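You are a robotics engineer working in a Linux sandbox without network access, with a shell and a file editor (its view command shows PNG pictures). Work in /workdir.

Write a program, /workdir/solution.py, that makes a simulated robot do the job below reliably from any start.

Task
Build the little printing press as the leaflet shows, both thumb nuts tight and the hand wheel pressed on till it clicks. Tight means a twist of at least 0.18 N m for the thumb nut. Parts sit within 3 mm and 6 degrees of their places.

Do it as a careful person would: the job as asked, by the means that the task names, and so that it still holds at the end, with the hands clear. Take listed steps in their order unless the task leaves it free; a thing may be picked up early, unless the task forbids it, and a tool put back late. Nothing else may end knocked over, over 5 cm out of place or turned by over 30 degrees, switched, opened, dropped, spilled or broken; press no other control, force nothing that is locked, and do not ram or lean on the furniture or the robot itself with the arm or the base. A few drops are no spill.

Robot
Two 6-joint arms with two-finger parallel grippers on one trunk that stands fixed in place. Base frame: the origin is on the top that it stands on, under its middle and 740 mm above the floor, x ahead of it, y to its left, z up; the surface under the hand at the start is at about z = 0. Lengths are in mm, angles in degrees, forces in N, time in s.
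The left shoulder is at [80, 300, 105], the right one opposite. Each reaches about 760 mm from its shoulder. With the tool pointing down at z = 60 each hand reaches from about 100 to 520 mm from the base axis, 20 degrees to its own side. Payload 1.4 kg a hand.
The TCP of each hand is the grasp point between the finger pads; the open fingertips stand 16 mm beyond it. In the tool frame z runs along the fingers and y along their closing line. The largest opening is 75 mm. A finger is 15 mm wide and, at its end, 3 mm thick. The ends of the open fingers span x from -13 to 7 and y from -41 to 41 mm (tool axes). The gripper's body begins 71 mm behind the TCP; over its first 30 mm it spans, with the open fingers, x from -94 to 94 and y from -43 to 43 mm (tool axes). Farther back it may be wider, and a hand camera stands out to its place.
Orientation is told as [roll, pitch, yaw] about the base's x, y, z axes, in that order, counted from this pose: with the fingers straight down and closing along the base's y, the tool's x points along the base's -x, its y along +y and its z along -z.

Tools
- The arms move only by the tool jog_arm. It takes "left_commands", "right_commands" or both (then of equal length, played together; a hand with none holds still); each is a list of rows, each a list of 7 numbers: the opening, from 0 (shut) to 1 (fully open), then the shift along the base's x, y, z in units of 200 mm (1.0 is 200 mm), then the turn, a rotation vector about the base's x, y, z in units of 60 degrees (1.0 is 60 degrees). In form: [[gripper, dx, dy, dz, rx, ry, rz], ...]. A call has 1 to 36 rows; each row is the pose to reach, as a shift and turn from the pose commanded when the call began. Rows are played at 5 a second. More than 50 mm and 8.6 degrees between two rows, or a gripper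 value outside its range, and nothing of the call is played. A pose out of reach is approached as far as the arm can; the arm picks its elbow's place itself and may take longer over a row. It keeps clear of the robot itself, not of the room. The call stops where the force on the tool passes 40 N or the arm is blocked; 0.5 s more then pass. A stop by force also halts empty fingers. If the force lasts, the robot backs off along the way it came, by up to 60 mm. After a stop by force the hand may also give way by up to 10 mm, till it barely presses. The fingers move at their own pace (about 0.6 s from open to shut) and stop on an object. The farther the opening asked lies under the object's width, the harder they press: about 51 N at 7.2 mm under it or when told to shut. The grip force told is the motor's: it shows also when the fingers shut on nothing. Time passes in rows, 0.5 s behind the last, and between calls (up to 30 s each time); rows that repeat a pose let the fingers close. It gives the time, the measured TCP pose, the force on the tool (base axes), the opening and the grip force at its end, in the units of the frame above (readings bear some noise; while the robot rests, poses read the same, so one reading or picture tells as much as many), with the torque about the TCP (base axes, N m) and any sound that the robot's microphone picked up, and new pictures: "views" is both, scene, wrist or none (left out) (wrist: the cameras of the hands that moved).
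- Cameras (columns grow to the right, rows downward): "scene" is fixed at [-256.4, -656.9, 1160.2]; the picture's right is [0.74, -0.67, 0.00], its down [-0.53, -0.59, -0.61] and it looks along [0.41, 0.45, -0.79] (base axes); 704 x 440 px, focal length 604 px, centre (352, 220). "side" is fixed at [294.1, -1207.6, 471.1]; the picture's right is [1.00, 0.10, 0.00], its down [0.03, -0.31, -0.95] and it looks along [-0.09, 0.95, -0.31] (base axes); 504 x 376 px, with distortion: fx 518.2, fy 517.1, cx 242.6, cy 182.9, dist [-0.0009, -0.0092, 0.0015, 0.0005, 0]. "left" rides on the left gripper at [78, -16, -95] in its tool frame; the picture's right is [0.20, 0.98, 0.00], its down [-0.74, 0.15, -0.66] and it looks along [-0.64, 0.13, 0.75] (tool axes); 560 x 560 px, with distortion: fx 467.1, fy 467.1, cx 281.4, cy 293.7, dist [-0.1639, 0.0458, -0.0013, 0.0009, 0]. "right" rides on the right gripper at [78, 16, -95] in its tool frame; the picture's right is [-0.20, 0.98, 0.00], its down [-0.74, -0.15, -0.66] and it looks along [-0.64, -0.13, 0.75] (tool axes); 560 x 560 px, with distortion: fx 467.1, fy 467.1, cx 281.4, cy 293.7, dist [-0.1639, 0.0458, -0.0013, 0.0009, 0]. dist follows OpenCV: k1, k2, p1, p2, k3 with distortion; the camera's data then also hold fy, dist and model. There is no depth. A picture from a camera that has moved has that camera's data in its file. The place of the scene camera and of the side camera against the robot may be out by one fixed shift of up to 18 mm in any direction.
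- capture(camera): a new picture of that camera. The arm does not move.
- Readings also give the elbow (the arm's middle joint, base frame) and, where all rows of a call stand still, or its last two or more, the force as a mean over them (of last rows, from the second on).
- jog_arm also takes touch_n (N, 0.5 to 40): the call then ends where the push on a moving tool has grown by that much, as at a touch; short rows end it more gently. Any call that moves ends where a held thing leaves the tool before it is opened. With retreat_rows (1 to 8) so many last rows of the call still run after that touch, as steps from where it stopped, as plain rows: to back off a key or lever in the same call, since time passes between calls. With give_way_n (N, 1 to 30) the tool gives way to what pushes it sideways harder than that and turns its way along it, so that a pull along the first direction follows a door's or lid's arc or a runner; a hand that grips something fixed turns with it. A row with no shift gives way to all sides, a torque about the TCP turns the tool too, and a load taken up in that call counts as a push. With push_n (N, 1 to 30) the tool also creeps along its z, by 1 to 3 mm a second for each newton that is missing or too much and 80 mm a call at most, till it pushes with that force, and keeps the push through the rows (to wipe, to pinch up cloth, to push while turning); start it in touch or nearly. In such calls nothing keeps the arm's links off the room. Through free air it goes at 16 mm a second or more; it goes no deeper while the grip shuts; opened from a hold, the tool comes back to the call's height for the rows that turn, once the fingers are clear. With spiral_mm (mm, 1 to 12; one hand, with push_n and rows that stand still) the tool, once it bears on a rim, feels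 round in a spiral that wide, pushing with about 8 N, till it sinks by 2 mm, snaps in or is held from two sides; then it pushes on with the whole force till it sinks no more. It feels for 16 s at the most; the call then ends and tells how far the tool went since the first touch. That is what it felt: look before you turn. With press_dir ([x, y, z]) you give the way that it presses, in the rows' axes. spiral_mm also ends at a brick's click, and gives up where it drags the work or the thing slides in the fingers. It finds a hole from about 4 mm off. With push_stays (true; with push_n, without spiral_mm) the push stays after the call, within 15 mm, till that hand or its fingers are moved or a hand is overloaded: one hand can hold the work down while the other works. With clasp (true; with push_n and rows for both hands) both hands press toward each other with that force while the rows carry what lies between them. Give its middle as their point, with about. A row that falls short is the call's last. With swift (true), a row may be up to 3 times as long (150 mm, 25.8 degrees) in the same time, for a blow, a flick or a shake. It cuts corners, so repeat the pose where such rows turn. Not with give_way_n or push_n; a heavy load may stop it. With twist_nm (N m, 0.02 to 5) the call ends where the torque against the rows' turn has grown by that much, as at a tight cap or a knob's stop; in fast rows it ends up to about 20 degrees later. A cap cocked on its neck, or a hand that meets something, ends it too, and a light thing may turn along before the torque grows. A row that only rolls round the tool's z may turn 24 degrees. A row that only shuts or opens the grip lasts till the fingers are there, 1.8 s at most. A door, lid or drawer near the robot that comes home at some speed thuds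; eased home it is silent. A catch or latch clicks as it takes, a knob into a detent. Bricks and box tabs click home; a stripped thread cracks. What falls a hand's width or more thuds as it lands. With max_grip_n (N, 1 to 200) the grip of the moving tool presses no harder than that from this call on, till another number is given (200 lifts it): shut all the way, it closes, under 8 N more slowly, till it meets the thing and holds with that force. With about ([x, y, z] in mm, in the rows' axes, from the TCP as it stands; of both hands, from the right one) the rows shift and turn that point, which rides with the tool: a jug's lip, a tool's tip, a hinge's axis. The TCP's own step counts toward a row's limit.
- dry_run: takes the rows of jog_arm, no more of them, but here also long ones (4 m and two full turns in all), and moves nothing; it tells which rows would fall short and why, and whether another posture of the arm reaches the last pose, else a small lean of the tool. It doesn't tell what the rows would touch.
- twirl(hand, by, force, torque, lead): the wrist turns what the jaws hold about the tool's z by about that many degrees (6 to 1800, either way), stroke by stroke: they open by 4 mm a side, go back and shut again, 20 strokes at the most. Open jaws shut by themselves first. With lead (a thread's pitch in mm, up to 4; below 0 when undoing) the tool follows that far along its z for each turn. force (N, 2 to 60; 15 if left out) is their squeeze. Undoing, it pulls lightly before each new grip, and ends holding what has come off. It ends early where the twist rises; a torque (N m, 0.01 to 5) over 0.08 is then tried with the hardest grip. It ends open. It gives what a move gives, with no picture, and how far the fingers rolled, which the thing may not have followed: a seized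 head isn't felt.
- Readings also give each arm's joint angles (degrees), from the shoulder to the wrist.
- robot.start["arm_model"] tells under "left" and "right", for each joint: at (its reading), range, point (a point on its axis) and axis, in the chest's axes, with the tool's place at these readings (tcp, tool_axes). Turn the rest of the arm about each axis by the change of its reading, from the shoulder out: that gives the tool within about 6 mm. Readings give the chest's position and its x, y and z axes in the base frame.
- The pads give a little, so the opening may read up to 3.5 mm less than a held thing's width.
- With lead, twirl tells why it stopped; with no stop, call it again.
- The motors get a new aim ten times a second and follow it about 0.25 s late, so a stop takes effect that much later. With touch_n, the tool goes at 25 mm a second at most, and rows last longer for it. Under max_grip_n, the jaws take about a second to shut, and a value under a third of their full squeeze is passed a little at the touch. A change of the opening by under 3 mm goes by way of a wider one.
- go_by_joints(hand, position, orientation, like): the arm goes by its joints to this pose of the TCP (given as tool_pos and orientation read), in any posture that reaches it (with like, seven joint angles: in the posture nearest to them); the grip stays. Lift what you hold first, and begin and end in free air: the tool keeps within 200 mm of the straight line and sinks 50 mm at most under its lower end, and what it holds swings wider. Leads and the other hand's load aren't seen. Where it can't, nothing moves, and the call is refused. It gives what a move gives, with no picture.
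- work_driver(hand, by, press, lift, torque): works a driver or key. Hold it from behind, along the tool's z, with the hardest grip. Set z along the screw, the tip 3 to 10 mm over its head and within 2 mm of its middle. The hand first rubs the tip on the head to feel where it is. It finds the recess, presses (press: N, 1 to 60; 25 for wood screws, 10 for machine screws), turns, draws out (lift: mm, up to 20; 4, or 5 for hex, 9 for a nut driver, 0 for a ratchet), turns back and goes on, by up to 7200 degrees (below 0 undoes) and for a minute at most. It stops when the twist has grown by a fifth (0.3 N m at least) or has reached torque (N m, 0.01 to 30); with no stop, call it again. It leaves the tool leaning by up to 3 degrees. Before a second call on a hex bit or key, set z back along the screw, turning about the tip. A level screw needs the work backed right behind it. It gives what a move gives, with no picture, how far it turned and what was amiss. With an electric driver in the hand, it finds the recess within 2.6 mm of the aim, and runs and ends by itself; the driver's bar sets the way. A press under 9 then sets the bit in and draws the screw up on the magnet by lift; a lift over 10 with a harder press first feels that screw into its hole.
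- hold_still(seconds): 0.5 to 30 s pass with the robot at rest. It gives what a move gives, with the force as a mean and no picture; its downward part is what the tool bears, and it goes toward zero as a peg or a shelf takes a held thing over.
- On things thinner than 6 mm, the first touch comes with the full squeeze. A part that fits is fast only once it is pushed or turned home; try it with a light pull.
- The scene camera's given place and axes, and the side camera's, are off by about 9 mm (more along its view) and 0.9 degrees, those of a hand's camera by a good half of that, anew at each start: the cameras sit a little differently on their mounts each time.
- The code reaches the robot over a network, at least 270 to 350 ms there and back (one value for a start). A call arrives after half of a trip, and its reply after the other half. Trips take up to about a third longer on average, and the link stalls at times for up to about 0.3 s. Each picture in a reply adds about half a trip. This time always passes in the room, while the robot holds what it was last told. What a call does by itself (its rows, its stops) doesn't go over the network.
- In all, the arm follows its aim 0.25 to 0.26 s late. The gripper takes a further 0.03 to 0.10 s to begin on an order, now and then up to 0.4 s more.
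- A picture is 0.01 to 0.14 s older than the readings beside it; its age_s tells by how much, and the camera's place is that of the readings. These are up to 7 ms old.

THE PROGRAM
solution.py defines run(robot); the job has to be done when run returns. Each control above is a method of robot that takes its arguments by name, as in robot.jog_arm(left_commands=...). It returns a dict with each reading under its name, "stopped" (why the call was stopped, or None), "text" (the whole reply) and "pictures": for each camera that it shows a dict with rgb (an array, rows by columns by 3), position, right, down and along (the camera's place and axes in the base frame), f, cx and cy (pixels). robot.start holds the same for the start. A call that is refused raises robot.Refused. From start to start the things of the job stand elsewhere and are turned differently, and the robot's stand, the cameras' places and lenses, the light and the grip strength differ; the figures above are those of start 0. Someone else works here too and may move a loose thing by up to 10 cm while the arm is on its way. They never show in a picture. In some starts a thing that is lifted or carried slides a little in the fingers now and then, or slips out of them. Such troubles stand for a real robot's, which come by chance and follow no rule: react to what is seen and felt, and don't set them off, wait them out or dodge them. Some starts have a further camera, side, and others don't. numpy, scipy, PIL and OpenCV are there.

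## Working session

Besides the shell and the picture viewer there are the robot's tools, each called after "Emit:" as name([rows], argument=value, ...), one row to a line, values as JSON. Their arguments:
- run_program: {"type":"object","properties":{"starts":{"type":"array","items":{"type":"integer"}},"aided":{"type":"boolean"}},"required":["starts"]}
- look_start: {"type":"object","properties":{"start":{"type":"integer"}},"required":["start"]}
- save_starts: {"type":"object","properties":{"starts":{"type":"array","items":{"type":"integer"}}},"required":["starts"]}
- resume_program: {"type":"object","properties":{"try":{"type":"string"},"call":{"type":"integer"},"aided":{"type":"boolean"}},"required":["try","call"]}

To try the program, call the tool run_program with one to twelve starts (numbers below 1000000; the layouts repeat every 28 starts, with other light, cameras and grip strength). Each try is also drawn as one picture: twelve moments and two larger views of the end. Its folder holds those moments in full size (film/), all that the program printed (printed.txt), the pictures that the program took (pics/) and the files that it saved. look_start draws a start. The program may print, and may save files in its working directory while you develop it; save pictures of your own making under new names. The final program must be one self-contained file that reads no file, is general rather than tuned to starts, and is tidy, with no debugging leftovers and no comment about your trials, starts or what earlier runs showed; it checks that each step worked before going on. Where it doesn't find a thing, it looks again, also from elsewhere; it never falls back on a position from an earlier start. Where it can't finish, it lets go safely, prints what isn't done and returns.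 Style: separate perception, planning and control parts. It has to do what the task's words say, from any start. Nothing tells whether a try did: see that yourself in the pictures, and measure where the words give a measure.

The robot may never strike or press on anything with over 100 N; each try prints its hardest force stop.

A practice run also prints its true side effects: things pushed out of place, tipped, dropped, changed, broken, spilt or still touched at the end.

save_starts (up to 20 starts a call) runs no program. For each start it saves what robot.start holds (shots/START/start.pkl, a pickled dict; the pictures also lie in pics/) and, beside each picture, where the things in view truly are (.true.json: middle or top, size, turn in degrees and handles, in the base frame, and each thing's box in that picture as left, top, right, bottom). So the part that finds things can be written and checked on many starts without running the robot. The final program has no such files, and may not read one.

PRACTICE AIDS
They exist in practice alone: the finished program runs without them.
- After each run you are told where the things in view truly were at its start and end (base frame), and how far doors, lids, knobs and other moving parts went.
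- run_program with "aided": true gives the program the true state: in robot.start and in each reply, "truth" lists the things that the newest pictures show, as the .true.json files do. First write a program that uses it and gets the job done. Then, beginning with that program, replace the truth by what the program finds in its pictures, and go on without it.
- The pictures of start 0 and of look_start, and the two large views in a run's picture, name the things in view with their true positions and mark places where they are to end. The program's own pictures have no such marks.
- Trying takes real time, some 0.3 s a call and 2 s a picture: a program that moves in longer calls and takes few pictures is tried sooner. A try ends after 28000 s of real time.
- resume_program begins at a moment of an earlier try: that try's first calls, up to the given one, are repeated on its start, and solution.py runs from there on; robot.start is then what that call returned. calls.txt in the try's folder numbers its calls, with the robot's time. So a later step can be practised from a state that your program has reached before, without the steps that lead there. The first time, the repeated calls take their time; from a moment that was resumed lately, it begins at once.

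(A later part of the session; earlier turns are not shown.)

Emit:
run_program(starts=[324,311,319,325,327,331,334,308,314,328,352,333], aided=false)

```text
start 324: the program ran to its end; ended at 2679 s after 1077 calls; force stops 0; side effects: none; picture: runs/042_start324/film.png
truly, at the start (base frame, mm): press frame middle [174.0, 188.0, 73.0], turned 177.0 degrees; brass lower bearing middle [196.0, 368.0, 18.0], turned 161.0 degrees; white upper bearing middle [414.0, 251.0, 26.0], turned -170.0 degrees; brass lower bearing middle [200.0, 460.0, 18.0], turned 48.0 degrees; white upper bearing middle [195.0, 26.0, 26.0], turned -25.0 degrees; steel roller middle [256.0, 392.0, 22.0], turned 178.0 degrees; black rubber roller middle [238.0, -18.0, 22.0], turned 178.0 degrees; press bed middle [404.0, 614.0, 22.0], turned 30.0 degrees; red felt pad middle [406.0, 441.0, 16.0], turned -92.0 degrees; teal top bridge middle [411.0, -150.0, 18.0], turned -92.0 degrees; thumb nut middle [363.0, 178.0, 14.0], turned 75.0 degrees; thumb nut middle [276.0, 236.0, 14.0], turned -40.0 degrees; red hand wheel middle [285.0, -191.0, 33.0], turned -2.0 degrees; grey work board middle [435.0, 184.0, 7.0], turned -92.0 degrees; leaflet middle [594.0, 177.0, 139.0], turned -92.0 degrees; yellow t-shirt middle [351.0, -589.0, 33.0]
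truly, at the end (base frame, mm): press frame middle [174.0, 190.0, 73.0], turned 176.0 degrees; brass lower bearing middle [129.0, 193.0, 41.0], turned -4.0 degrees; white upper bearing middle [221.0, 187.0, 103.0], turned 176.0 degrees; brass lower bearing middle [220.0, 187.0, 42.0], turned -4.0 degrees; white upper bearing middle [129.0, 193.0, 103.0], turned -4.0 degrees; steel roller middle [174.0, 190.0, 47.0], turned 86.0 degrees; black rubber roller middle [166.0, 190.0, 89.0], turned 86.0 degrees; press bed middle [174.0, 190.0, 74.0], turned -4.0 degrees; red felt pad middle [175.0, 191.0, 71.0], turned 176.0 degrees; teal top bridge middle [174.0, 191.0, 128.0], turned -3.0 degrees; thumb nut middle [219.0, 166.0, 140.0], turned 116.0 degrees; thumb nut middle [130.0, 214.0, 140.0], turned 125.0 degrees; red hand wheel middle [101.0, 194.0, 89.0], turned 86.0 degrees; yellow t-shirt middle [351.0, -589.0, 33.0]; grey work board middle [436.0, 185.0, 7.0], turned -92.0 degrees; leaflet middle [594.0, 178.0, 139.0], turned -92.0 degrees
Setback with the thumb nut: the thumb nut is not down on the bridge.
Setback with the hand wheel: the right arm stopped: right hand out of reach, approached as far as the arm can.
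The press is built.

start 311: the program ran to its end; ended at 2177 s after 983 calls; force stops 0; side effects: none; picture: runs/042_start311/film.png
truly, at the start (base frame, mm): press frame middle [300.0, 125.0, 73.0], turned 142.0 degrees; brass lower bearing middle [145.0, 283.0, 16.0], turned 102.0 degrees; white upper bearing middle [174.0, 71.0, 26.0], turned 89.0 degrees; brass lower bearing middle [448.0, 120.0, 18.0], turned 101.0 degrees; white upper bearing middle [322.0, -244.0, 26.0], turned -102.0 degrees; steel roller middle [231.0, 293.0, 22.0], turned -177.0 degrees; black rubber roller middle [253.0, -116.0, 22.0], turned -177.0 degrees; press bed middle [370.0, 495.0, 24.0], turned 140.0 degrees; red felt pad middle [377.0, 356.0, 16.0], turned -87.0 degrees; teal top bridge middle [437.0, -232.0, 18.0], turned -87.0 degrees; thumb nut middle [397.0, -105.0, 14.0], turned -10.0 degrees; thumb nut middle [218.0, -225.0, 14.0], turned -134.0 degrees; red hand wheel middle [316.0, -284.0, 33.0], turned 3.0 degrees; grey work board middle [430.0, 104.0, 7.0], turned -87.0 degrees; leaflet middle [588.0, 112.0, 139.0], turned -87.0 degrees; yellow t-shirt middle [351.0, -689.0, 33.0]
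truly, at the end (base frame, mm): press frame middle [299.0, 125.0, 73.0], turned 142.0 degrees; brass lower bearing middle [263.0, 153.0, 42.0], turned 142.0 degrees; white upper bearing middle [263.0, 154.0, 103.0], turned -38.0 degrees; brass lower bearing middle [336.0, 97.0, 42.0], turned 142.0 degrees; white upper bearing middle [336.0, 97.0, 108.0], turned -37.0 degrees; steel roller middle [300.0, 126.0, 47.0], turned -128.0 degrees; black rubber roller middle [293.0, 131.0, 89.0], turned 53.0 degrees; press bed middle [300.0, 125.0, 74.0], turned 143.0 degrees; red felt pad middle [300.0, 124.0, 71.0], turned -37.0 degrees; teal top bridge middle [437.0, -231.0, 18.0], turned -87.0 degrees; thumb nut middle [397.0, -105.0, 14.0], turned -10.0 degrees; thumb nut middle [218.0, -225.0, 14.0], turned -134.0 degrees; red hand wheel middle [315.0, -284.0, 33.0], turned 3.0 degrees; yellow t-shirt middle [351.0, -689.0, 33.0]; grey work board middle [430.0, 104.0, 7.0], turned -87.0 degrees
Setback with the white bearing: the white bearing is not in its place.
Setback with the white bearing: the white bearing is not in its place.
Setback with the white bearing: the white bearing is not in its place.
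Setback with the white bearing: the white bearing is not in its place.
Setback with the white bearing: the white bearing is not in its place.
Setback with the white bearing: the white bearing is not in its place.
Setback with the white bearing: the white bearing is not in its place.
Setback with the white bearing: the white bearing is not in its place.
Stopped, as the white bearing could not be built in. Not done: white bearing, bridge, thumb nut, thumb nut, hand wheel.

start 319: the program ran to its end; ended at 1938 s after 780 calls; force stops 0; side effects: none; picture: runs/042_start319/film.png
truly, at the start (base frame, mm): press frame middle [294.0, 201.0, 73.0], turned 58.0 degrees; brass lower bearing middle [503.0, 350.0, 18.0], turned -113.0 degrees; white upper bearing middle [525.0, -75.0, 26.0], turned -112.0 degrees; brass lower bearing middle [368.0, 369.0, 18.0], turned -99.0 degrees; white upper bearing middle [318.0, -303.0, 23.0], turned 169.0 degrees; steel roller middle [291.0, 373.0, 22.0], turned 180.0 degrees; black rubber roller middle [291.0, -37.0, 22.0], turned 180.0 degrees; press bed middle [479.0, 498.0, 24.0], turned 88.0 degrees; red felt pad middle [439.0, 428.0, 16.0], turned -90.0 degrees; teal top bridge middle [469.0, -162.0, 18.0], turned -90.0 degrees; thumb nut middle [137.0, -59.0, 8.0], turned 155.0 degrees; thumb nut middle [274.0, -193.0, 14.0], turned 77.0 degrees; red hand wheel middle [345.0, -208.0, 33.0], turned 0.0 degrees; grey work board middle [479.0, 173.0, 7.0], turned -90.0 degrees; leaflet middle [638.0, 173.0, 139.0], turned -90.0 degrees; yellow t-shirt middle [351.0, -589.0, 33.0]
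truly, at the end (base frame, mm): press frame middle [294.0, 202.0, 73.0], turned 58.0 degrees; brass lower bearing middle [319.0, 242.0, 42.0], turned -122.0 degrees; white upper bearing middle [270.0, 163.0, 103.0], turned -122.0 degrees; brass lower bearing middle [270.0, 164.0, 42.0], turned -122.0 degrees; white upper bearing middle [318.0, 242.0, 103.0], turned 58.0 degrees; steel roller middle [294.0, 202.0, 47.0], turned -32.0 degrees; black rubber roller middle [299.0, 211.0, 89.0], turned -32.0 degrees; press bed middle [294.0, 203.0, 74.0], turned -122.0 degrees; red felt pad middle [294.0, 203.0, 71.0], turned -122.0 degrees; teal top bridge middle [294.0, 202.0, 128.0], turned -122.0 degrees; thumb nut middle [252.0, 175.0, 140.0], turned -139.0 degrees; thumb nut middle [336.0, 230.0, 140.0], turned 104.0 degrees; red hand wheel middle [333.0, 266.0, 89.0], turned 149.0 degrees; yellow t-shirt middle [351.0, -589.0, 33.0]; grey work board middle [479.0, 173.0, 7.0], turned -90.0 degrees
The press is built.

start 325: the program ran to its end; ended at 2359 s after 941 calls; force stops 0; side effects: none; picture: runs/042_start325/film.png
truly, at the start (base frame, mm): press frame middle [329.0, 161.0, 73.0], turned -94.0 degrees; brass lower bearing middle [455.0, 260.0, 18.0], turned 53.0 degrees; white upper bearing middle [470.0, 197.0, 26.0], turned -10.0 degrees; brass lower bearing middle [424.0, 105.0, 18.0], turned -28.0 degrees; white upper bearing middle [461.0, 154.0, 26.0], turned 110.0 degrees; steel roller middle [265.0, 365.0, 22.0], turned 176.0 degrees; black rubber roller middle [237.0, -44.0, 22.0], turned 176.0 degrees; press bed middle [456.0, 595.0, 21.0], turned -143.0 degrees; red felt pad middle [417.0, 410.0, 16.0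], turned -94.0 degrees; teal top bridge middle [406.0, -180.0, 18.0], turned -94.0 degrees; thumb nut middle [158.0, 234.0, 8.0], turned -119.0 degrees; thumb nut middle [188.0, 133.0, 14.0], turned 77.0 degrees; red hand wheel middle [279.0, -218.0, 33.0], turned -4.0 degrees; grey work board middle [439.0, 153.0, 7.0], turned -94.0 degrees; yellow t-shirt middle [351.0, -489.0, 33.0]; leaflet middle [598.0, 142.0, 139.0], turned -94.0 degrees
truly, at the end (base frame, mm): press frame middle [329.0, 163.0, 73.0], turned -94.0 degrees; white upper bearing middle [326.0, 116.0, 103.0], turned 86.0 degrees; brass lower bearing middle [326.0, 117.0, 42.0], turned 87.0 degrees; white upper bearing middle [332.0, 208.0, 103.0], turned -94.0 degrees; steel roller middle [329.0, 162.0, 47.0], turned -4.0 degrees; black rubber roller middle [328.0, 152.0, 89.0], turned -3.0 degrees; press bed middle [329.0, 163.0, 74.0], turned 86.0 degrees; red felt pad middle [330.0, 162.0, 71.0], turned -94.0 degrees; teal top bridge middle [330.0, 163.0, 128.0], turned -94.0 degrees; thumb nut middle [353.0, 207.0, 140.0], turned -126.0 degrees; thumb nut middle [305.0, 118.0, 140.0], turned 1.0 degrees; red hand wheel middle [324.0, 88.0, 89.0], turned -3.0 degrees; yellow t-shirt middle [351.0, -489.0, 33.0]; grey work board middle [439.0, 154.0, 7.0], turned -94.0 degrees; leaflet middle [598.0, 143.0, 139.0], turned -94.0 degrees
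The press is built.

start 327: the program ran to its end; ended at 2337 s after 937 calls; force stops 0; side effects: none; picture: runs/042_start327/film.png
truly, at the start (base frame, mm): press frame middle [380.0, 81.0, 73.0], turned 16.0 degrees; brass lower bearing middle [210.0, 155.0, 18.0], turned 164.0 degrees; white upper bearing middle [43.0, 111.0, 20.0], turned -121.0 degrees; brass lower bearing middle [160.0, 433.0, 18.0], turned 80.0 degrees; white upper bearing middle [206.0, -122.0, 26.0], turned 133.0 degrees; steel roller middle [235.0, 398.0, 22.0], turned 180.0 degrees; black rubber roller middle [235.0, -12.0, 22.0], turned 180.0 degrees; press bed middle [316.0, 611.0, 22.0], turned 167.0 degrees; red felt pad middle [383.0, 453.0, 16.0], turned -90.0 degrees; teal top bridge middle [413.0, -137.0, 18.0], turned -90.0 degrees; thumb nut middle [156.0, 95.0, 14.0], turned 6.0 degrees; thumb nut middle [185.0, -9.0, 14.0], turned 97.0 degrees; red hand wheel middle [289.0, -183.0, 33.0], turned 0.0 degrees; grey work board middle [423.0, 198.0, 7.0], turned -90.0 degrees; leaflet middle [582.0, 198.0, 139.0], turned -90.0 degrees
truly, at the end (base frame, mm): press frame middle [380.0, 81.0, 73.0], turned 15.0 degrees; brass lower bearing middle [424.0, 93.0, 42.0], turned -165.0 degrees; white upper bearing middle [424.0, 93.0, 103.0], turned -165.0 degrees; brass lower bearing middle [335.0, 69.0, 42.0], turned 15.0 degrees; white upper bearing middle [336.0, 68.0, 103.0], turned -165.0 degrees; steel roller middle [380.0, 81.0, 47.0], turned -75.0 degrees; black rubber roller middle [391.0, 84.0, 89.0], turned -75.0 degrees; press bed middle [381.0, 81.0, 74.0], turned -164.0 degrees; red felt pad middle [379.0, 82.0, 71.0], turned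 -164.0 degrees; teal top bridge middle [379.0, 80.0, 128.0], turned -164.0 degrees; thumb nut middle [430.0, 73.0, 140.0], turned 100.0 degrees; thumb nut middle [330.0, 89.0, 140.0], turned 87.0 degrees; red hand wheel middle [453.0, 101.0, 89.0], turned -75.0 degrees; yellow t-shirt middle [301.0, -539.0, 33.0]; grey work board middle [423.0, 198.0, 7.0], turned -90.0 degrees; leaflet middle [582.0, 198.0, 139.0], turned -90.0 degrees
The press is built.

start 331: the program ran to its end; ended at 3535 s after 1535 calls; force stops 0; side effects: none; picture: runs/042_start331/film.png
truly, at the start (base frame, mm): press frame middle [413.0, 69.0, 73.0], turned 16.0 degrees; brass lower bearing middle [411.0, 258.0, 18.0], turned 153.0 degrees; white upper bearing middle [210.0, -155.0, 26.0], turned -144.0 degrees; brass lower bearing middle [266.0, 261.0, 18.0], turned 74.0 degrees; white upper bearing middle [327.0, 208.0, 26.0], turned 23.0 degrees; steel roller middle [285.0, 348.0, 22.0], turned 180.0 degrees; black rubber roller middle [285.0, -62.0, 22.0], turned 180.0 degrees; press bed middle [266.0, 496.0, 21.0], turned -95.0 degrees; red felt pad middle [433.0, 403.0, 16.0], turned -90.0 degrees; teal top bridge middle [463.0, -187.0, 18.0], turned -90.0 degrees; thumb nut middle [167.0, 130.0, 8.0], turned -62.0 degrees; thumb nut middle [341.0, -123.0, 14.0], turned 129.0 degrees; red hand wheel middle [339.0, -233.0, 33.0], turned 0.0 degrees; grey work board middle [473.0, 148.0, 7.0], turned -90.0 degrees; leaflet middle [632.0, 148.0, 139.0], turned -90.0 degrees; yellow t-shirt middle [351.0, -589.0, 33.0]
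truly, at the end (base frame, mm): press frame middle [411.0, 68.0, 73.0], turned 16.0 degrees; brass lower bearing middle [368.0, 56.0, 42.0], turned 16.0 degrees; white upper bearing middle [456.0, 81.0, 103.0], turned -164.0 degrees; brass lower bearing middle [456.0, 81.0, 42.0], turned 15.0 degrees; white upper bearing middle [368.0, 56.0, 103.0], turned 16.0 degrees; steel roller middle [412.0, 69.0, 47.0], turned 105.0 degrees; black rubber roller middle [423.0, 71.0, 89.0], turned -74.0 degrees; press bed middle [412.0, 68.0, 74.0], turned -166.0 degrees; red felt pad middle [410.0, 68.0, 71.0], turned -164.0 degrees; teal top bridge middle [411.0, 69.0, 128.0], turned 15.0 degrees; thumb nut middle [461.0, 60.0, 140.0], turned 26.0 degrees; thumb nut middle [362.0, 76.0, 140.0], turned 160.0 degrees; red hand wheel middle [485.0, 89.0, 89.0], turned 107.0 degrees; yellow t-shirt middle [351.0, -589.0, 33.0]; grey work board middle [473.0, 148.0, 7.0], turned -90.0 degrees
Setback with the bridge: the frame is no longer where it was.
Setback with the bridge: the bridge does not go in.
Setback with the bridge: the bridge does not go in.
The press is built.

start 334: the program ran to its end; ended at 2101 s after 812 calls; force stops 0; side effects: none; picture: runs/042_start334/film.png
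truly, at the start (base frame, mm): press frame middle [213.0, 183.0, 73.0], turned -34.0 degrees; brass lower bearing middle [444.0, 303.0, 18.0], turned -63.0 degrees; white upper bearing middle [356.0, 83.0, 26.0], turned 58.0 degrees; brass lower bearing middle [210.0, 304.0, 18.0], turned -84.0 degrees; white upper bearing middle [470.0, -232.0, 26.0], turned -89.0 degrees; steel roller middle [285.0, 398.0, 22.0], turned -180.0 degrees; black rubber roller middle [285.0, -12.0, 22.0], turned 180.0 degrees; press bed middle [374.0, 606.0, 22.0], turned -15.0 degrees; red felt pad middle [433.0, 453.0, 16.0], turned -90.0 degrees; teal top bridge middle [463.0, -137.0, 18.0], turned -90.0 degrees; thumb nut middle [505.0, 172.0, 14.0], turned -81.0 degrees; thumb nut middle [171.0, 2.0, 8.0], turned 99.0 degrees; red hand wheel middle [339.0, -183.0, 33.0], turned 0.0 degrees; grey work board middle [473.0, 198.0, 7.0], turned -90.0 degrees; leaflet middle [632.0, 198.0, 139.0], turned -90.0 degrees; yellow t-shirt middle [351.0, -539.0, 33.0]
truly, at the end (base frame, mm): press frame middle [213.0, 183.0, 73.0], turned -35.0 degrees; brass lower bearing middle [175.0, 210.0, 41.0], turned -34.0 degrees; white upper bearing middle [251.0, 157.0, 103.0], turned 145.0 degrees; steel roller middle [213.0, 183.0, 47.0], turned 55.0 degrees; black rubber roller middle [222.0, 177.0, 89.0], turned -125.0 degrees; press bed middle [214.0, 184.0, 74.0], turned -35.0 degrees; red felt pad middle [213.0, 184.0, 71.0], turned -35.0 degrees; teal top bridge middle [213.0, 184.0, 128.0], turned -35.0 degrees; thumb nut middle [239.0, 140.0, 140.0], turned -129.0 degrees; thumb nut middle [187.0, 227.0, 140.0], turned 86.0 degrees; red hand wheel middle [275.0, 141.0, 89.0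], turned 56.0 degrees; yellow t-shirt middle [351.0, -539.0, 33.0]; grey work board middle [473.0, 198.0, 7.0], turned -90.0 degrees
Setback with the white bearing: the fingers have met something on their way.
The press is built.

start 308: the program ran to its end; ended at 2126 s after 852 calls; force stops 0; side effects: none; picture: runs/042_start308/film.png
truly, at the start (base frame, mm): press frame middle [300.0, 75.0, 73.0], turned -180.0 degrees; brass lower bearing middle [114.0, -2.0, 15.0], turned -21.0 degrees; white upper bearing middle [359.0, -168.0, 26.0], turned 154.0 degrees; brass lower bearing middle [302.0, 461.0, 18.0], turned 3.0 degrees; white upper bearing middle [234.0, -293.0, 26.0], turned -142.0 degrees; steel roller middle [210.0, 219.0, 22.0], turned 179.0 degrees; black rubber roller middle [205.0, -191.0, 22.0], turned 179.0 degrees; press bed middle [346.0, 365.0, 25.0], turned 92.0 degrees; red felt pad middle [359.0, 272.0, 16.0], turned -91.0 degrees; teal top bridge middle [381.0, -318.0, 18.0], turned -91.0 degrees; thumb nut middle [115.0, -92.0, 10.0], turned 51.0 degrees; thumb nut middle [322.0, -405.0, 14.0], turned 103.0 degrees; red hand wheel middle [256.0, -363.0, 33.0], turned -1.0 degrees; grey work board middle [396.0, 17.0, 7.0], turned -91.0 degrees; leaflet middle [554.0, 14.0, 139.0], turned -91.0 degrees; yellow t-shirt middle [351.0, -689.0, 33.0]
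truly, at the end (base frame, mm): press frame middle [300.0, 75.0, 73.0], turned 180.0 degrees; brass lower bearing middle [254.0, 75.0, 42.0], turned 0.0 degrees; white upper bearing middle [254.0, 75.0, 103.0], turned 180.0 degrees; brass lower bearing middle [346.0, 75.0, 42.0], turned 180.0 degrees; white upper bearing middle [346.0, 75.0, 103.0], turned 0.0 degrees; steel roller middle [301.0, 76.0, 47.0], turned -90.0 degrees; black rubber roller middle [290.0, 75.0, 89.0], turned 90.0 degrees; press bed middle [300.0, 77.0, 74.0], turned 0.0 degrees; red felt pad middle [299.0, 76.0, 71.0], turned -180.0 degrees; teal top bridge middle [299.0, 74.0, 128.0], turned 0.0 degrees; thumb nut middle [346.0, 54.0, 140.0], turned 138.0 degrees; thumb nut middle [254.0, 96.0, 140.0], turned 176.0 degrees; red hand wheel middle [226.0, 75.0, 89.0], turned -90.0 degrees; yellow t-shirt middle [351.0, -689.0, 33.0]
The press is built.

start 314: the program ran to its end; ended at 2059 s after 769 calls; force stops 0; side effects: none; picture: runs/042_start314/film.png
truly, at the start (base frame, mm): press frame middle [165.0, 122.0, 73.0], turned 110.0 degrees; brass lower bearing middle [192.0, 466.0, 18.0], turned 1.0 degrees; white upper bearing middle [276.0, -311.0, 26.0], turned 94.0 degrees; brass lower bearing middle [225.0, 242.0, 18.0], turned 109.0 degrees; white upper bearing middle [399.0, -68.0, 26.0], turned 154.0 degrees; steel roller middle [203.0, 332.0, 22.0], turned -180.0 degrees; black rubber roller middle [205.0, -78.0, 22.0], turned -180.0 degrees; press bed middle [368.0, 565.0, 22.0], turned 155.0 degrees; red felt pad middle [351.0, 388.0, 16.0], turned -90.0 degrees; teal top bridge middle [384.0, -202.0, 18.0], turned -90.0 degrees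; thumb nut middle [263.0, -73.0, 14.0], turned -9.0 degrees; thumb nut middle [396.0, 237.0, 14.0], turned -87.0 degrees; red hand wheel middle [260.0, -249.0, 33.0], turned 0.0 degrees; grey work board middle [392.0, 133.0, 7.0], turned -90.0 degrees; leaflet middle [551.0, 134.0, 139.0], turned -90.0 degrees; yellow t-shirt middle [301.0, -639.0, 33.0]
truly, at the end (base frame, mm): press frame middle [165.0, 121.0, 73.0], turned 110.0 degrees; brass lower bearing middle [181.0, 78.0, 42.0], turned -70.0 degrees; white upper bearing middle [150.0, 165.0, 103.0], turned -70.0 degrees; brass lower bearing middle [149.0, 164.0, 42.0], turned 110.0 degrees; white upper bearing middle [181.0, 79.0, 103.0], turned 110.0 degrees; steel roller middle [166.0, 122.0, 47.0], turned -160.0 degrees; black rubber roller middle [162.0, 132.0, 89.0], turned 19.0 degrees; press bed middle [166.0, 121.0, 74.0], turned 110.0 degrees; red felt pad middle [164.0, 123.0, 71.0], turned -70.0 degrees; teal top bridge middle [165.0, 120.0, 128.0], turned -70.0 degrees; thumb nut middle [169.0, 172.0, 140.0], turned 50.0 degrees; thumb nut middle [161.0, 71.0, 140.0], turned -72.0 degrees; red hand wheel middle [140.0, 192.0, 89.0], turned -160.0 degrees; yellow t-shirt middle [301.0, -639.0, 33.0]; grey work board middle [392.0, 133.0, 7.0], turned -90.0 degrees; leaflet middle [551.0, 134.0, 139.0], turned -90.0 degrees
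Setback with the brass bearing: the brass bearing is no longer where it was.
The press is built.

start 328: the program ran to its end; ended at 2029 s after 779 calls; force stops 1, the hardest at 42 N; side effects: none; picture: runs/042_start328/film.png
truly, at the start (base frame, mm): press frame middle [201.0, 69.0, 73.0], turned 9.0 degrees; brass lower bearing middle [321.0, 285.0, 18.0], turned -115.0 degrees; white upper bearing middle [291.0, -69.0, 26.0], turned 21.0 degrees; brass lower bearing middle [182.0, 250.0, 18.0], turned 126.0 degrees; white upper bearing middle [432.0, 55.0, 26.0], turned 72.0 degrees; steel roller middle [240.0, 286.0, 22.0], turned 179.0 degrees; black rubber roller middle [234.0, -124.0, 22.0], turned 179.0 degrees; press bed middle [323.0, 493.0, 23.0], turned 36.0 degrees; red felt pad middle [390.0, 338.0, 16.0], turned -91.0 degrees; teal top bridge middle [410.0, -252.0, 18.0], turned -91.0 degrees; thumb nut middle [264.0, 183.0, 14.0], turned 133.0 degrees; thumb nut middle [304.0, -157.0, 14.0], turned 33.0 degrees; red hand wheel middle [285.0, -297.0, 33.0], turned -1.0 degrees; grey work board middle [425.0, 83.0, 7.0], turned -91.0 degrees; leaflet middle [584.0, 80.0, 139.0], turned -91.0 degrees; yellow t-shirt middle [351.0, -589.0, 33.0]
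truly, at the end (base frame, mm): press frame middle [203.0, 67.0, 73.0], turned 7.0 degrees; brass lower bearing middle [249.0, 72.0, 42.0], turned -173.0 degrees; white upper bearing middle [249.0, 72.0, 103.0], turned 7.0 degrees; brass lower bearing middle [157.0, 62.0, 42.0], turned 7.0 degrees; white upper bearing middle [158.0, 62.0, 103.0], turned 7.0 degrees; steel roller middle [204.0, 68.0, 47.0], turned -83.0 degrees; black rubber roller middle [214.0, 68.0, 89.0], turned -85.0 degrees; press bed middle [204.0, 67.0, 74.0], turned 7.0 degrees; red felt pad middle [204.0, 67.0, 71.0], turned -173.0 degrees; teal top bridge middle [202.0, 67.0, 128.0], turned -173.0 degrees; thumb nut middle [251.0, 52.0, 140.0], turned 179.0 degrees; thumb nut middle [155.0, 82.0, 140.0], turned -8.0 degrees; red hand wheel middle [279.0, 75.0, 89.0], turned 97.0 degrees; yellow t-shirt middle [351.0, -589.0, 33.0]; grey work board middle [425.0, 83.0, 7.0], turned -91.0 degrees
Setback with the brass bearing: the left arm stopped: stopped in row 9 (left hand): the held thing left the tool; the commanded pose is now the measured one.
Setback with the felt pad: the left arm stopped: stopped in row 4 (left hand): the force on the tool passed its limit at 42 N (the readings are from after the stop); the commanded pose is now the measured one.
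The press is built.

start 352: the program ran to its end; ended at 2658 s after 1039 calls; force stops 0; side effects: none; picture: runs/042_start352/film.png
truly, at the start (base frame, mm): press frame middle [174.0, 188.0, 73.0], turned 177.0 degrees; brass lower bearing middle [196.0, 368.0, 18.0], turned 161.0 degrees; white upper bearing middle [414.0, 251.0, 26.0], turned -170.0 degrees; brass lower bearing middle [200.0, 460.0, 18.0], turned 48.0 degrees; white upper bearing middle [195.0, 26.0, 26.0], turned -25.0 degrees; steel roller middle [256.0, 392.0, 22.0], turned 178.0 degrees; black rubber roller middle [238.0, -18.0, 22.0], turned 178.0 degrees; press bed middle [404.0, 614.0, 22.0], turned 30.0 degrees; red felt pad middle [406.0, 441.0, 16.0], turned -92.0 degrees; teal top bridge middle [411.0, -150.0, 18.0], turned -92.0 degrees; thumb nut middle [363.0, 178.0, 14.0], turned 75.0 degrees; thumb nut middle [276.0, 236.0, 14.0], turned -40.0 degrees; red hand wheel middle [285.0, -191.0, 33.0], turned -2.0 degrees; grey work board middle [435.0, 184.0, 7.0], turned -92.0 degrees; leaflet middle [594.0, 177.0, 139.0], turned -92.0 degrees; yellow t-shirt middle [351.0, -589.0, 33.0]
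truly, at the end (base frame, mm): press frame middle [173.0, 190.0, 73.0], turned 177.0 degrees; white upper bearing middle [219.0, 188.0, 103.0], turned 177.0 degrees; white upper bearing middle [128.0, 193.0, 103.0], turned -3.0 degrees; steel roller middle [174.0, 190.0, 47.0], turned 87.0 degrees; black rubber roller middle [164.0, 191.0, 89.0], turned 86.0 degrees; press bed middle [172.0, 190.0, 74.0], turned -3.0 degrees; red felt pad middle [172.0, 190.0, 71.0], turned 176.0 degrees; teal top bridge middle [173.0, 191.0, 128.0], turned -4.0 degrees; thumb nut middle [129.0, 214.0, 140.0], turned 31.0 degrees; thumb nut middle [218.0, 166.0, 140.0], turned -15.0 degrees; red hand wheel middle [99.0, 195.0, 89.0], turned 86.0 degrees; yellow t-shirt middle [351.0, -589.0, 33.0]; grey work board middle [436.0, 184.0, 7.0], turned -92.0 degrees; leaflet middle [594.0, 178.0, 139.0], turned -92.0 degrees
Setback with the thumb nut: the thumb nut is not down on the bridge.
The press is built.

start 333: the program ran to its end; ended at 2289 s after 927 calls; force stops 0; side effects: none; picture: runs/042_start333/film.png
truly, at the start (base frame, mm): press frame middle [361.0, 9.0, 73.0], turned 166.0 degrees; brass lower bearing middle [393.0, 217.0, 18.0], turned 105.0 degrees; white upper bearing middle [161.0, 200.0, 26.0], turned -118.0 degrees; brass lower bearing middle [291.0, 402.0, 18.0], turned 76.0 degrees; white upper bearing middle [487.0, -222.0, 26.0], turned 44.0 degrees; steel roller middle [236.0, 313.0, 22.0], turned 179.0 degrees; black rubber roller middle [231.0, -97.0, 22.0], turned 179.0 degrees; press bed middle [369.0, 541.0, 17.0], turned -24.0 degrees; red felt pad middle [385.0, 366.0, 16.0], turned -91.0 degrees; teal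 top bridge middle [407.0, -224.0, 18.0], turned -91.0 degrees; thumb nut middle [419.0, 164.0, 14.0], turned -49.0 degrees; thumb nut middle [205.0, -233.0, 14.0], turned 3.0 degrees; red hand wheel middle [282.0, -269.0, 33.0], turned -1.0 degrees; grey work board middle [422.0, 110.0, 7.0], turned -91.0 degrees; leaflet middle [580.0, 108.0, 139.0], turned -91.0 degrees; yellow t-shirt middle [301.0, -539.0, 33.0]
truly, at the end (base frame, mm): press frame middle [361.0, 9.0, 73.0], turned 166.0 degrees; brass lower bearing middle [317.0, 20.0, 42.0], turned -14.0 degrees; white upper bearing middle [317.0, 20.0, 103.0], turned -14.0 degrees; brass lower bearing middle [406.0, -3.0, 42.0], turned 166.0 degrees; white upper bearing middle [406.0, -2.0, 103.0], turned 166.0 degrees; steel roller middle [361.0, 8.0, 47.0], turned -104.0 degrees; black rubber roller middle [352.0, 11.0, 89.0], turned 76.0 degrees; press bed middle [362.0, 9.0, 74.0], turned -14.0 degrees; red felt pad middle [361.0, 8.0, 71.0], turned 166.0 degrees; teal top bridge middle [361.0, 9.0, 128.0], turned 166.0 degrees; thumb nut middle [322.0, 40.0, 140.0], turned -108.0 degrees; thumb nut middle [401.0, -23.0, 140.0], turned -53.0 degrees; red hand wheel middle [290.0, 27.0, 89.0], turned -103.0 degrees; yellow t-shirt middle [301.0, -539.0, 33.0]; grey work board middle [422.0, 110.0, 7.0], turned -91.0 degrees; leaflet middle [580.0, 108.0, 139.0], turned -91.0 degrees
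The press is built.
```

```bash
cd /workdir && cp solution.py tmp/solution_042.py && rm -rf tmp/src_042 && cp -r src tmp/src_042 && ls runs/042_start311 && ls runs/042_start311/pics | wc -l && cat tmp/seq.py && sed -n 1,5p runs/042_start311/calls.txt | cut -c1-250
```

```text
calls.txt
film
film.png
pics
printed.txt
solution.py
444
import sys,glob,os
from PIL import Image,ImageDraw
d=glob.glob('/workdir/runs/%03d_start%s'%(int(sys.argv[1]),sys.argv[2]))[0]; a,b=int(sys.argv[3]),int(sys.argv[4])
pics=sorted((os.path.basename(p)[:-4] for p in glob.glob(d+'/pics/*.png')),key=lambda n:int(n.split('_')[0])); pics=[p for p in pics if not p.startswith('000')]
k=0; out=[]; sel=[]; last=0
for l in open(d+'/calls.txt'):
    w=l.split()
    if not w[0].isdigit(): continue
    n,t=int(w[0]),float(w[1])
    if w[3]=='capture':
        if a<=n<=b: out.append('\n[%d %.0fs %s]'%(n,t,pics[k])); sel.append((n,pics[k]))
        k+=1
    elif a<=n<=b: out.append('%.1f'%(t-last))
    last=t
print(' '.join(out))
if len(sys.argv)>5: sel=[s for s in sel if str(s[0]) in sys.argv[5:]]
sel=sel[:12]; W=Image.new('RGB',(1600,400*((len(sel)+3)//4)))
for i,(n,p) in enumerate(sel):
    m=Image.open(f'{d}/pics/{p}.png').convert('RGB').rotate(180).resize((400,400)); ImageDraw.Draw(m).text((4,4),f'{n} {p}',fill='yellow'); W.paste(m,(400*(i%4),400*(i//4)))
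W.save('/workdir/tmp/a.png')
1 1.9 s jog_arm
2 5.8 s jog_arm
3 7.9 s jog_arm
4 11.8 s jog_arm
5 17.2 s jog_arm
```

View /workdir/runs/042_start311/film.png

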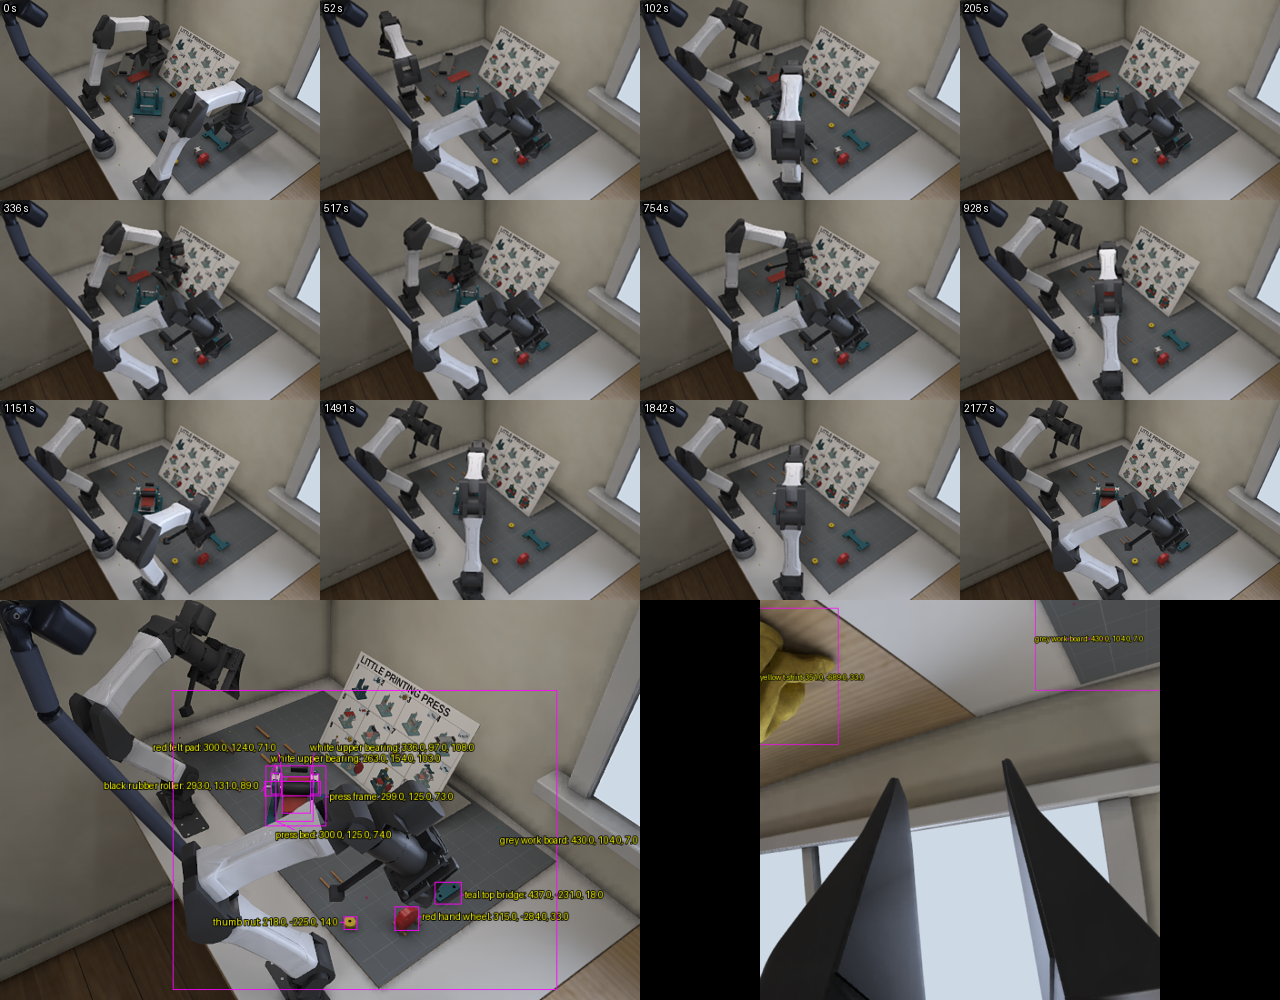

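```bash
cd /workdir && python3 tmp/seq.py 42 311 380 600 | cut -c1-150 | head -70
```

```text
3.3 3.7 1.6 
[383 862s 434_left] 3.5 
[385 866s 436_left] 5.2 4.1 1.9 
[389 878s 440_right] 3.5 
[391 882s 443_right] 2.7 6.1 2.7 
[395 894s 447_right] 2.5 1.2 2.1 1.0 1.7 2.8 1.6 
[403 907s 455_right] 8.6 6.0 
[406 922s 458_right] 2.6 1.4 1.1 1.3 
[411 929s 464_right] 3.0 
[413 932s 466_right] 2.4 1.3 1.3 1.0 1.2 2.1 1.9 1.2 1.1 1.1 1.2 2.1 2.0 1.7 3.1 5.0 4.2 
[431 966s 484_left] 3.8 
[433 971s 486_left] 5.1 
[435 976s 488_left] 6.7 3.0 
[438 986s 492_left] 3.3 2.9 
[441 993s 495_left] 2.5 1.3 2.2 1.3 1.7 2.7 1.6 
[449 1007s 503_left] 8.5 7.7 
[452 1023s 506_left] 2.7 1.3 
[455 1028s 509_left] 2.3 2.1 2.1 2.3 2.3 1.9 1.6 3.1 2.8 1.7 
[466 1050s 521_left] 6.7 3.3 
[469 1060s 524_left] 2.3 6.5 4.8 
[473 1074s 528_right] 2.5 1.3 2.1 1.1 1.0 1.1 1.1 1.6 3.9 2.5 1.7 2.7 4.7 4.0 
[488 1106s 544_left] 6.6 2.5 
[491 1115s 547_left] 7.2 4.6 1.7 
[495 1129s 551_right] 2.9 
[497 1133s 553_right] 2.4 5.3 
[500 1141s 556_right] 2.6 2.1 1.3 1.7 2.7 1.6 
[507 1153s 564_right] 6.4 
[509 1160s 566_right] 2.4 1.6 1.1 1.1 
[514 1166s 571_right] 2.4 2.1 2.8 2.7 2.1 1.7 2.8 4.6 4.9 
[524 1193s 581_left] 4.3 
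[526 1198s 583_left] 2.2 3.5 4.3 
[530 1208s 587_right] 2.5 1.5 2.1 1.6 4.5 2.7 1.7 2.7 4.4 4.4 
[541 1236s 599_left] 3.8 
[543 1241s 601_left] 4.9 
[545 1246s 603_left] 3.0 
[547 1249s 605_left] 4.0 
[549 1254s 607_left] 3.5 
[551 1258s 609_left] 2.4 3.7 4.3 
[555 1269s 613_right] 2.5 1.3 2.1 1.1 1.1 1.7 2.4 2.7 
[564 1284s 623_right] 2.2 
[566 1286s 625_right] 2.3 1.1 1.0 1.1 1.1 
[572 1294s 631_right] 2.3 2.1 2.1 3.1 2.5 2.1 1.7 2.7 4.6 5.0 
[583 1322s 642_left] 4.3 
[585 1327s 644_left] 2.3 3.7 4.5 
[589 1338s 648_right] 2.5 1.2 1.2 2.1 1.1 1.0 1.1 1.2 1.6 4.6 2.6
Ctx6: Builder/Hands rewritten; tmp/full.py = instrumented full run (solution.py: full(robot[,(run,ck)])), tmp/mock1.py N smoke test.
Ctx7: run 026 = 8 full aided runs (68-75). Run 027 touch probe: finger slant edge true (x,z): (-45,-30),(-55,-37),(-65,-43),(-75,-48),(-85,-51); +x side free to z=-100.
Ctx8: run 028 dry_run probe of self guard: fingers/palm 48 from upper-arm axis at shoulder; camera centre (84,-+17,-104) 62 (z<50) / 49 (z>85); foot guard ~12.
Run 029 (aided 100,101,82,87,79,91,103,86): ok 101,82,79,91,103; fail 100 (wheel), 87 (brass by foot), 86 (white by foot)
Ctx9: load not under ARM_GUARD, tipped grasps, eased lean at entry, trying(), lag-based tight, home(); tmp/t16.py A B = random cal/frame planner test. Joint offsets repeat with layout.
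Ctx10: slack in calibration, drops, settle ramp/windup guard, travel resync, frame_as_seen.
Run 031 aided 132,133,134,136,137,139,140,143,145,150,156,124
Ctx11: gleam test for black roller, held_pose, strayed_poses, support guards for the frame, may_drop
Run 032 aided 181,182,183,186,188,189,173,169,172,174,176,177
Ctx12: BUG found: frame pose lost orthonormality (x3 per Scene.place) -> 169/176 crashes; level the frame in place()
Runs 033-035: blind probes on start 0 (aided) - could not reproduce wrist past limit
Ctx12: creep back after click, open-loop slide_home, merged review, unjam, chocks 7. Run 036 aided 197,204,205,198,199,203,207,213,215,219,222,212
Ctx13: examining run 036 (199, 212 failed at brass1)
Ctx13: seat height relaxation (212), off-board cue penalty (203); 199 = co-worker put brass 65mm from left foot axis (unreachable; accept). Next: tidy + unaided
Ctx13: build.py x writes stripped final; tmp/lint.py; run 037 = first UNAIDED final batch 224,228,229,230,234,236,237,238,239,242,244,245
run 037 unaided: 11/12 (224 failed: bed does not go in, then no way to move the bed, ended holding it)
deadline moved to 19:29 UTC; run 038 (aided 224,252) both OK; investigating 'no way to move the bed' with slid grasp
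fixed held_pose (anchors, merit) + own grasp in approach; next unaided batch 280..
run 041 unaided (tmp/solution_041.py): 11/12; 296 (layout 16) failed at wheel: out of reach, force stop 47N, frame pushed 35 mm off board edge; 283 3x out of reach at wheel
```

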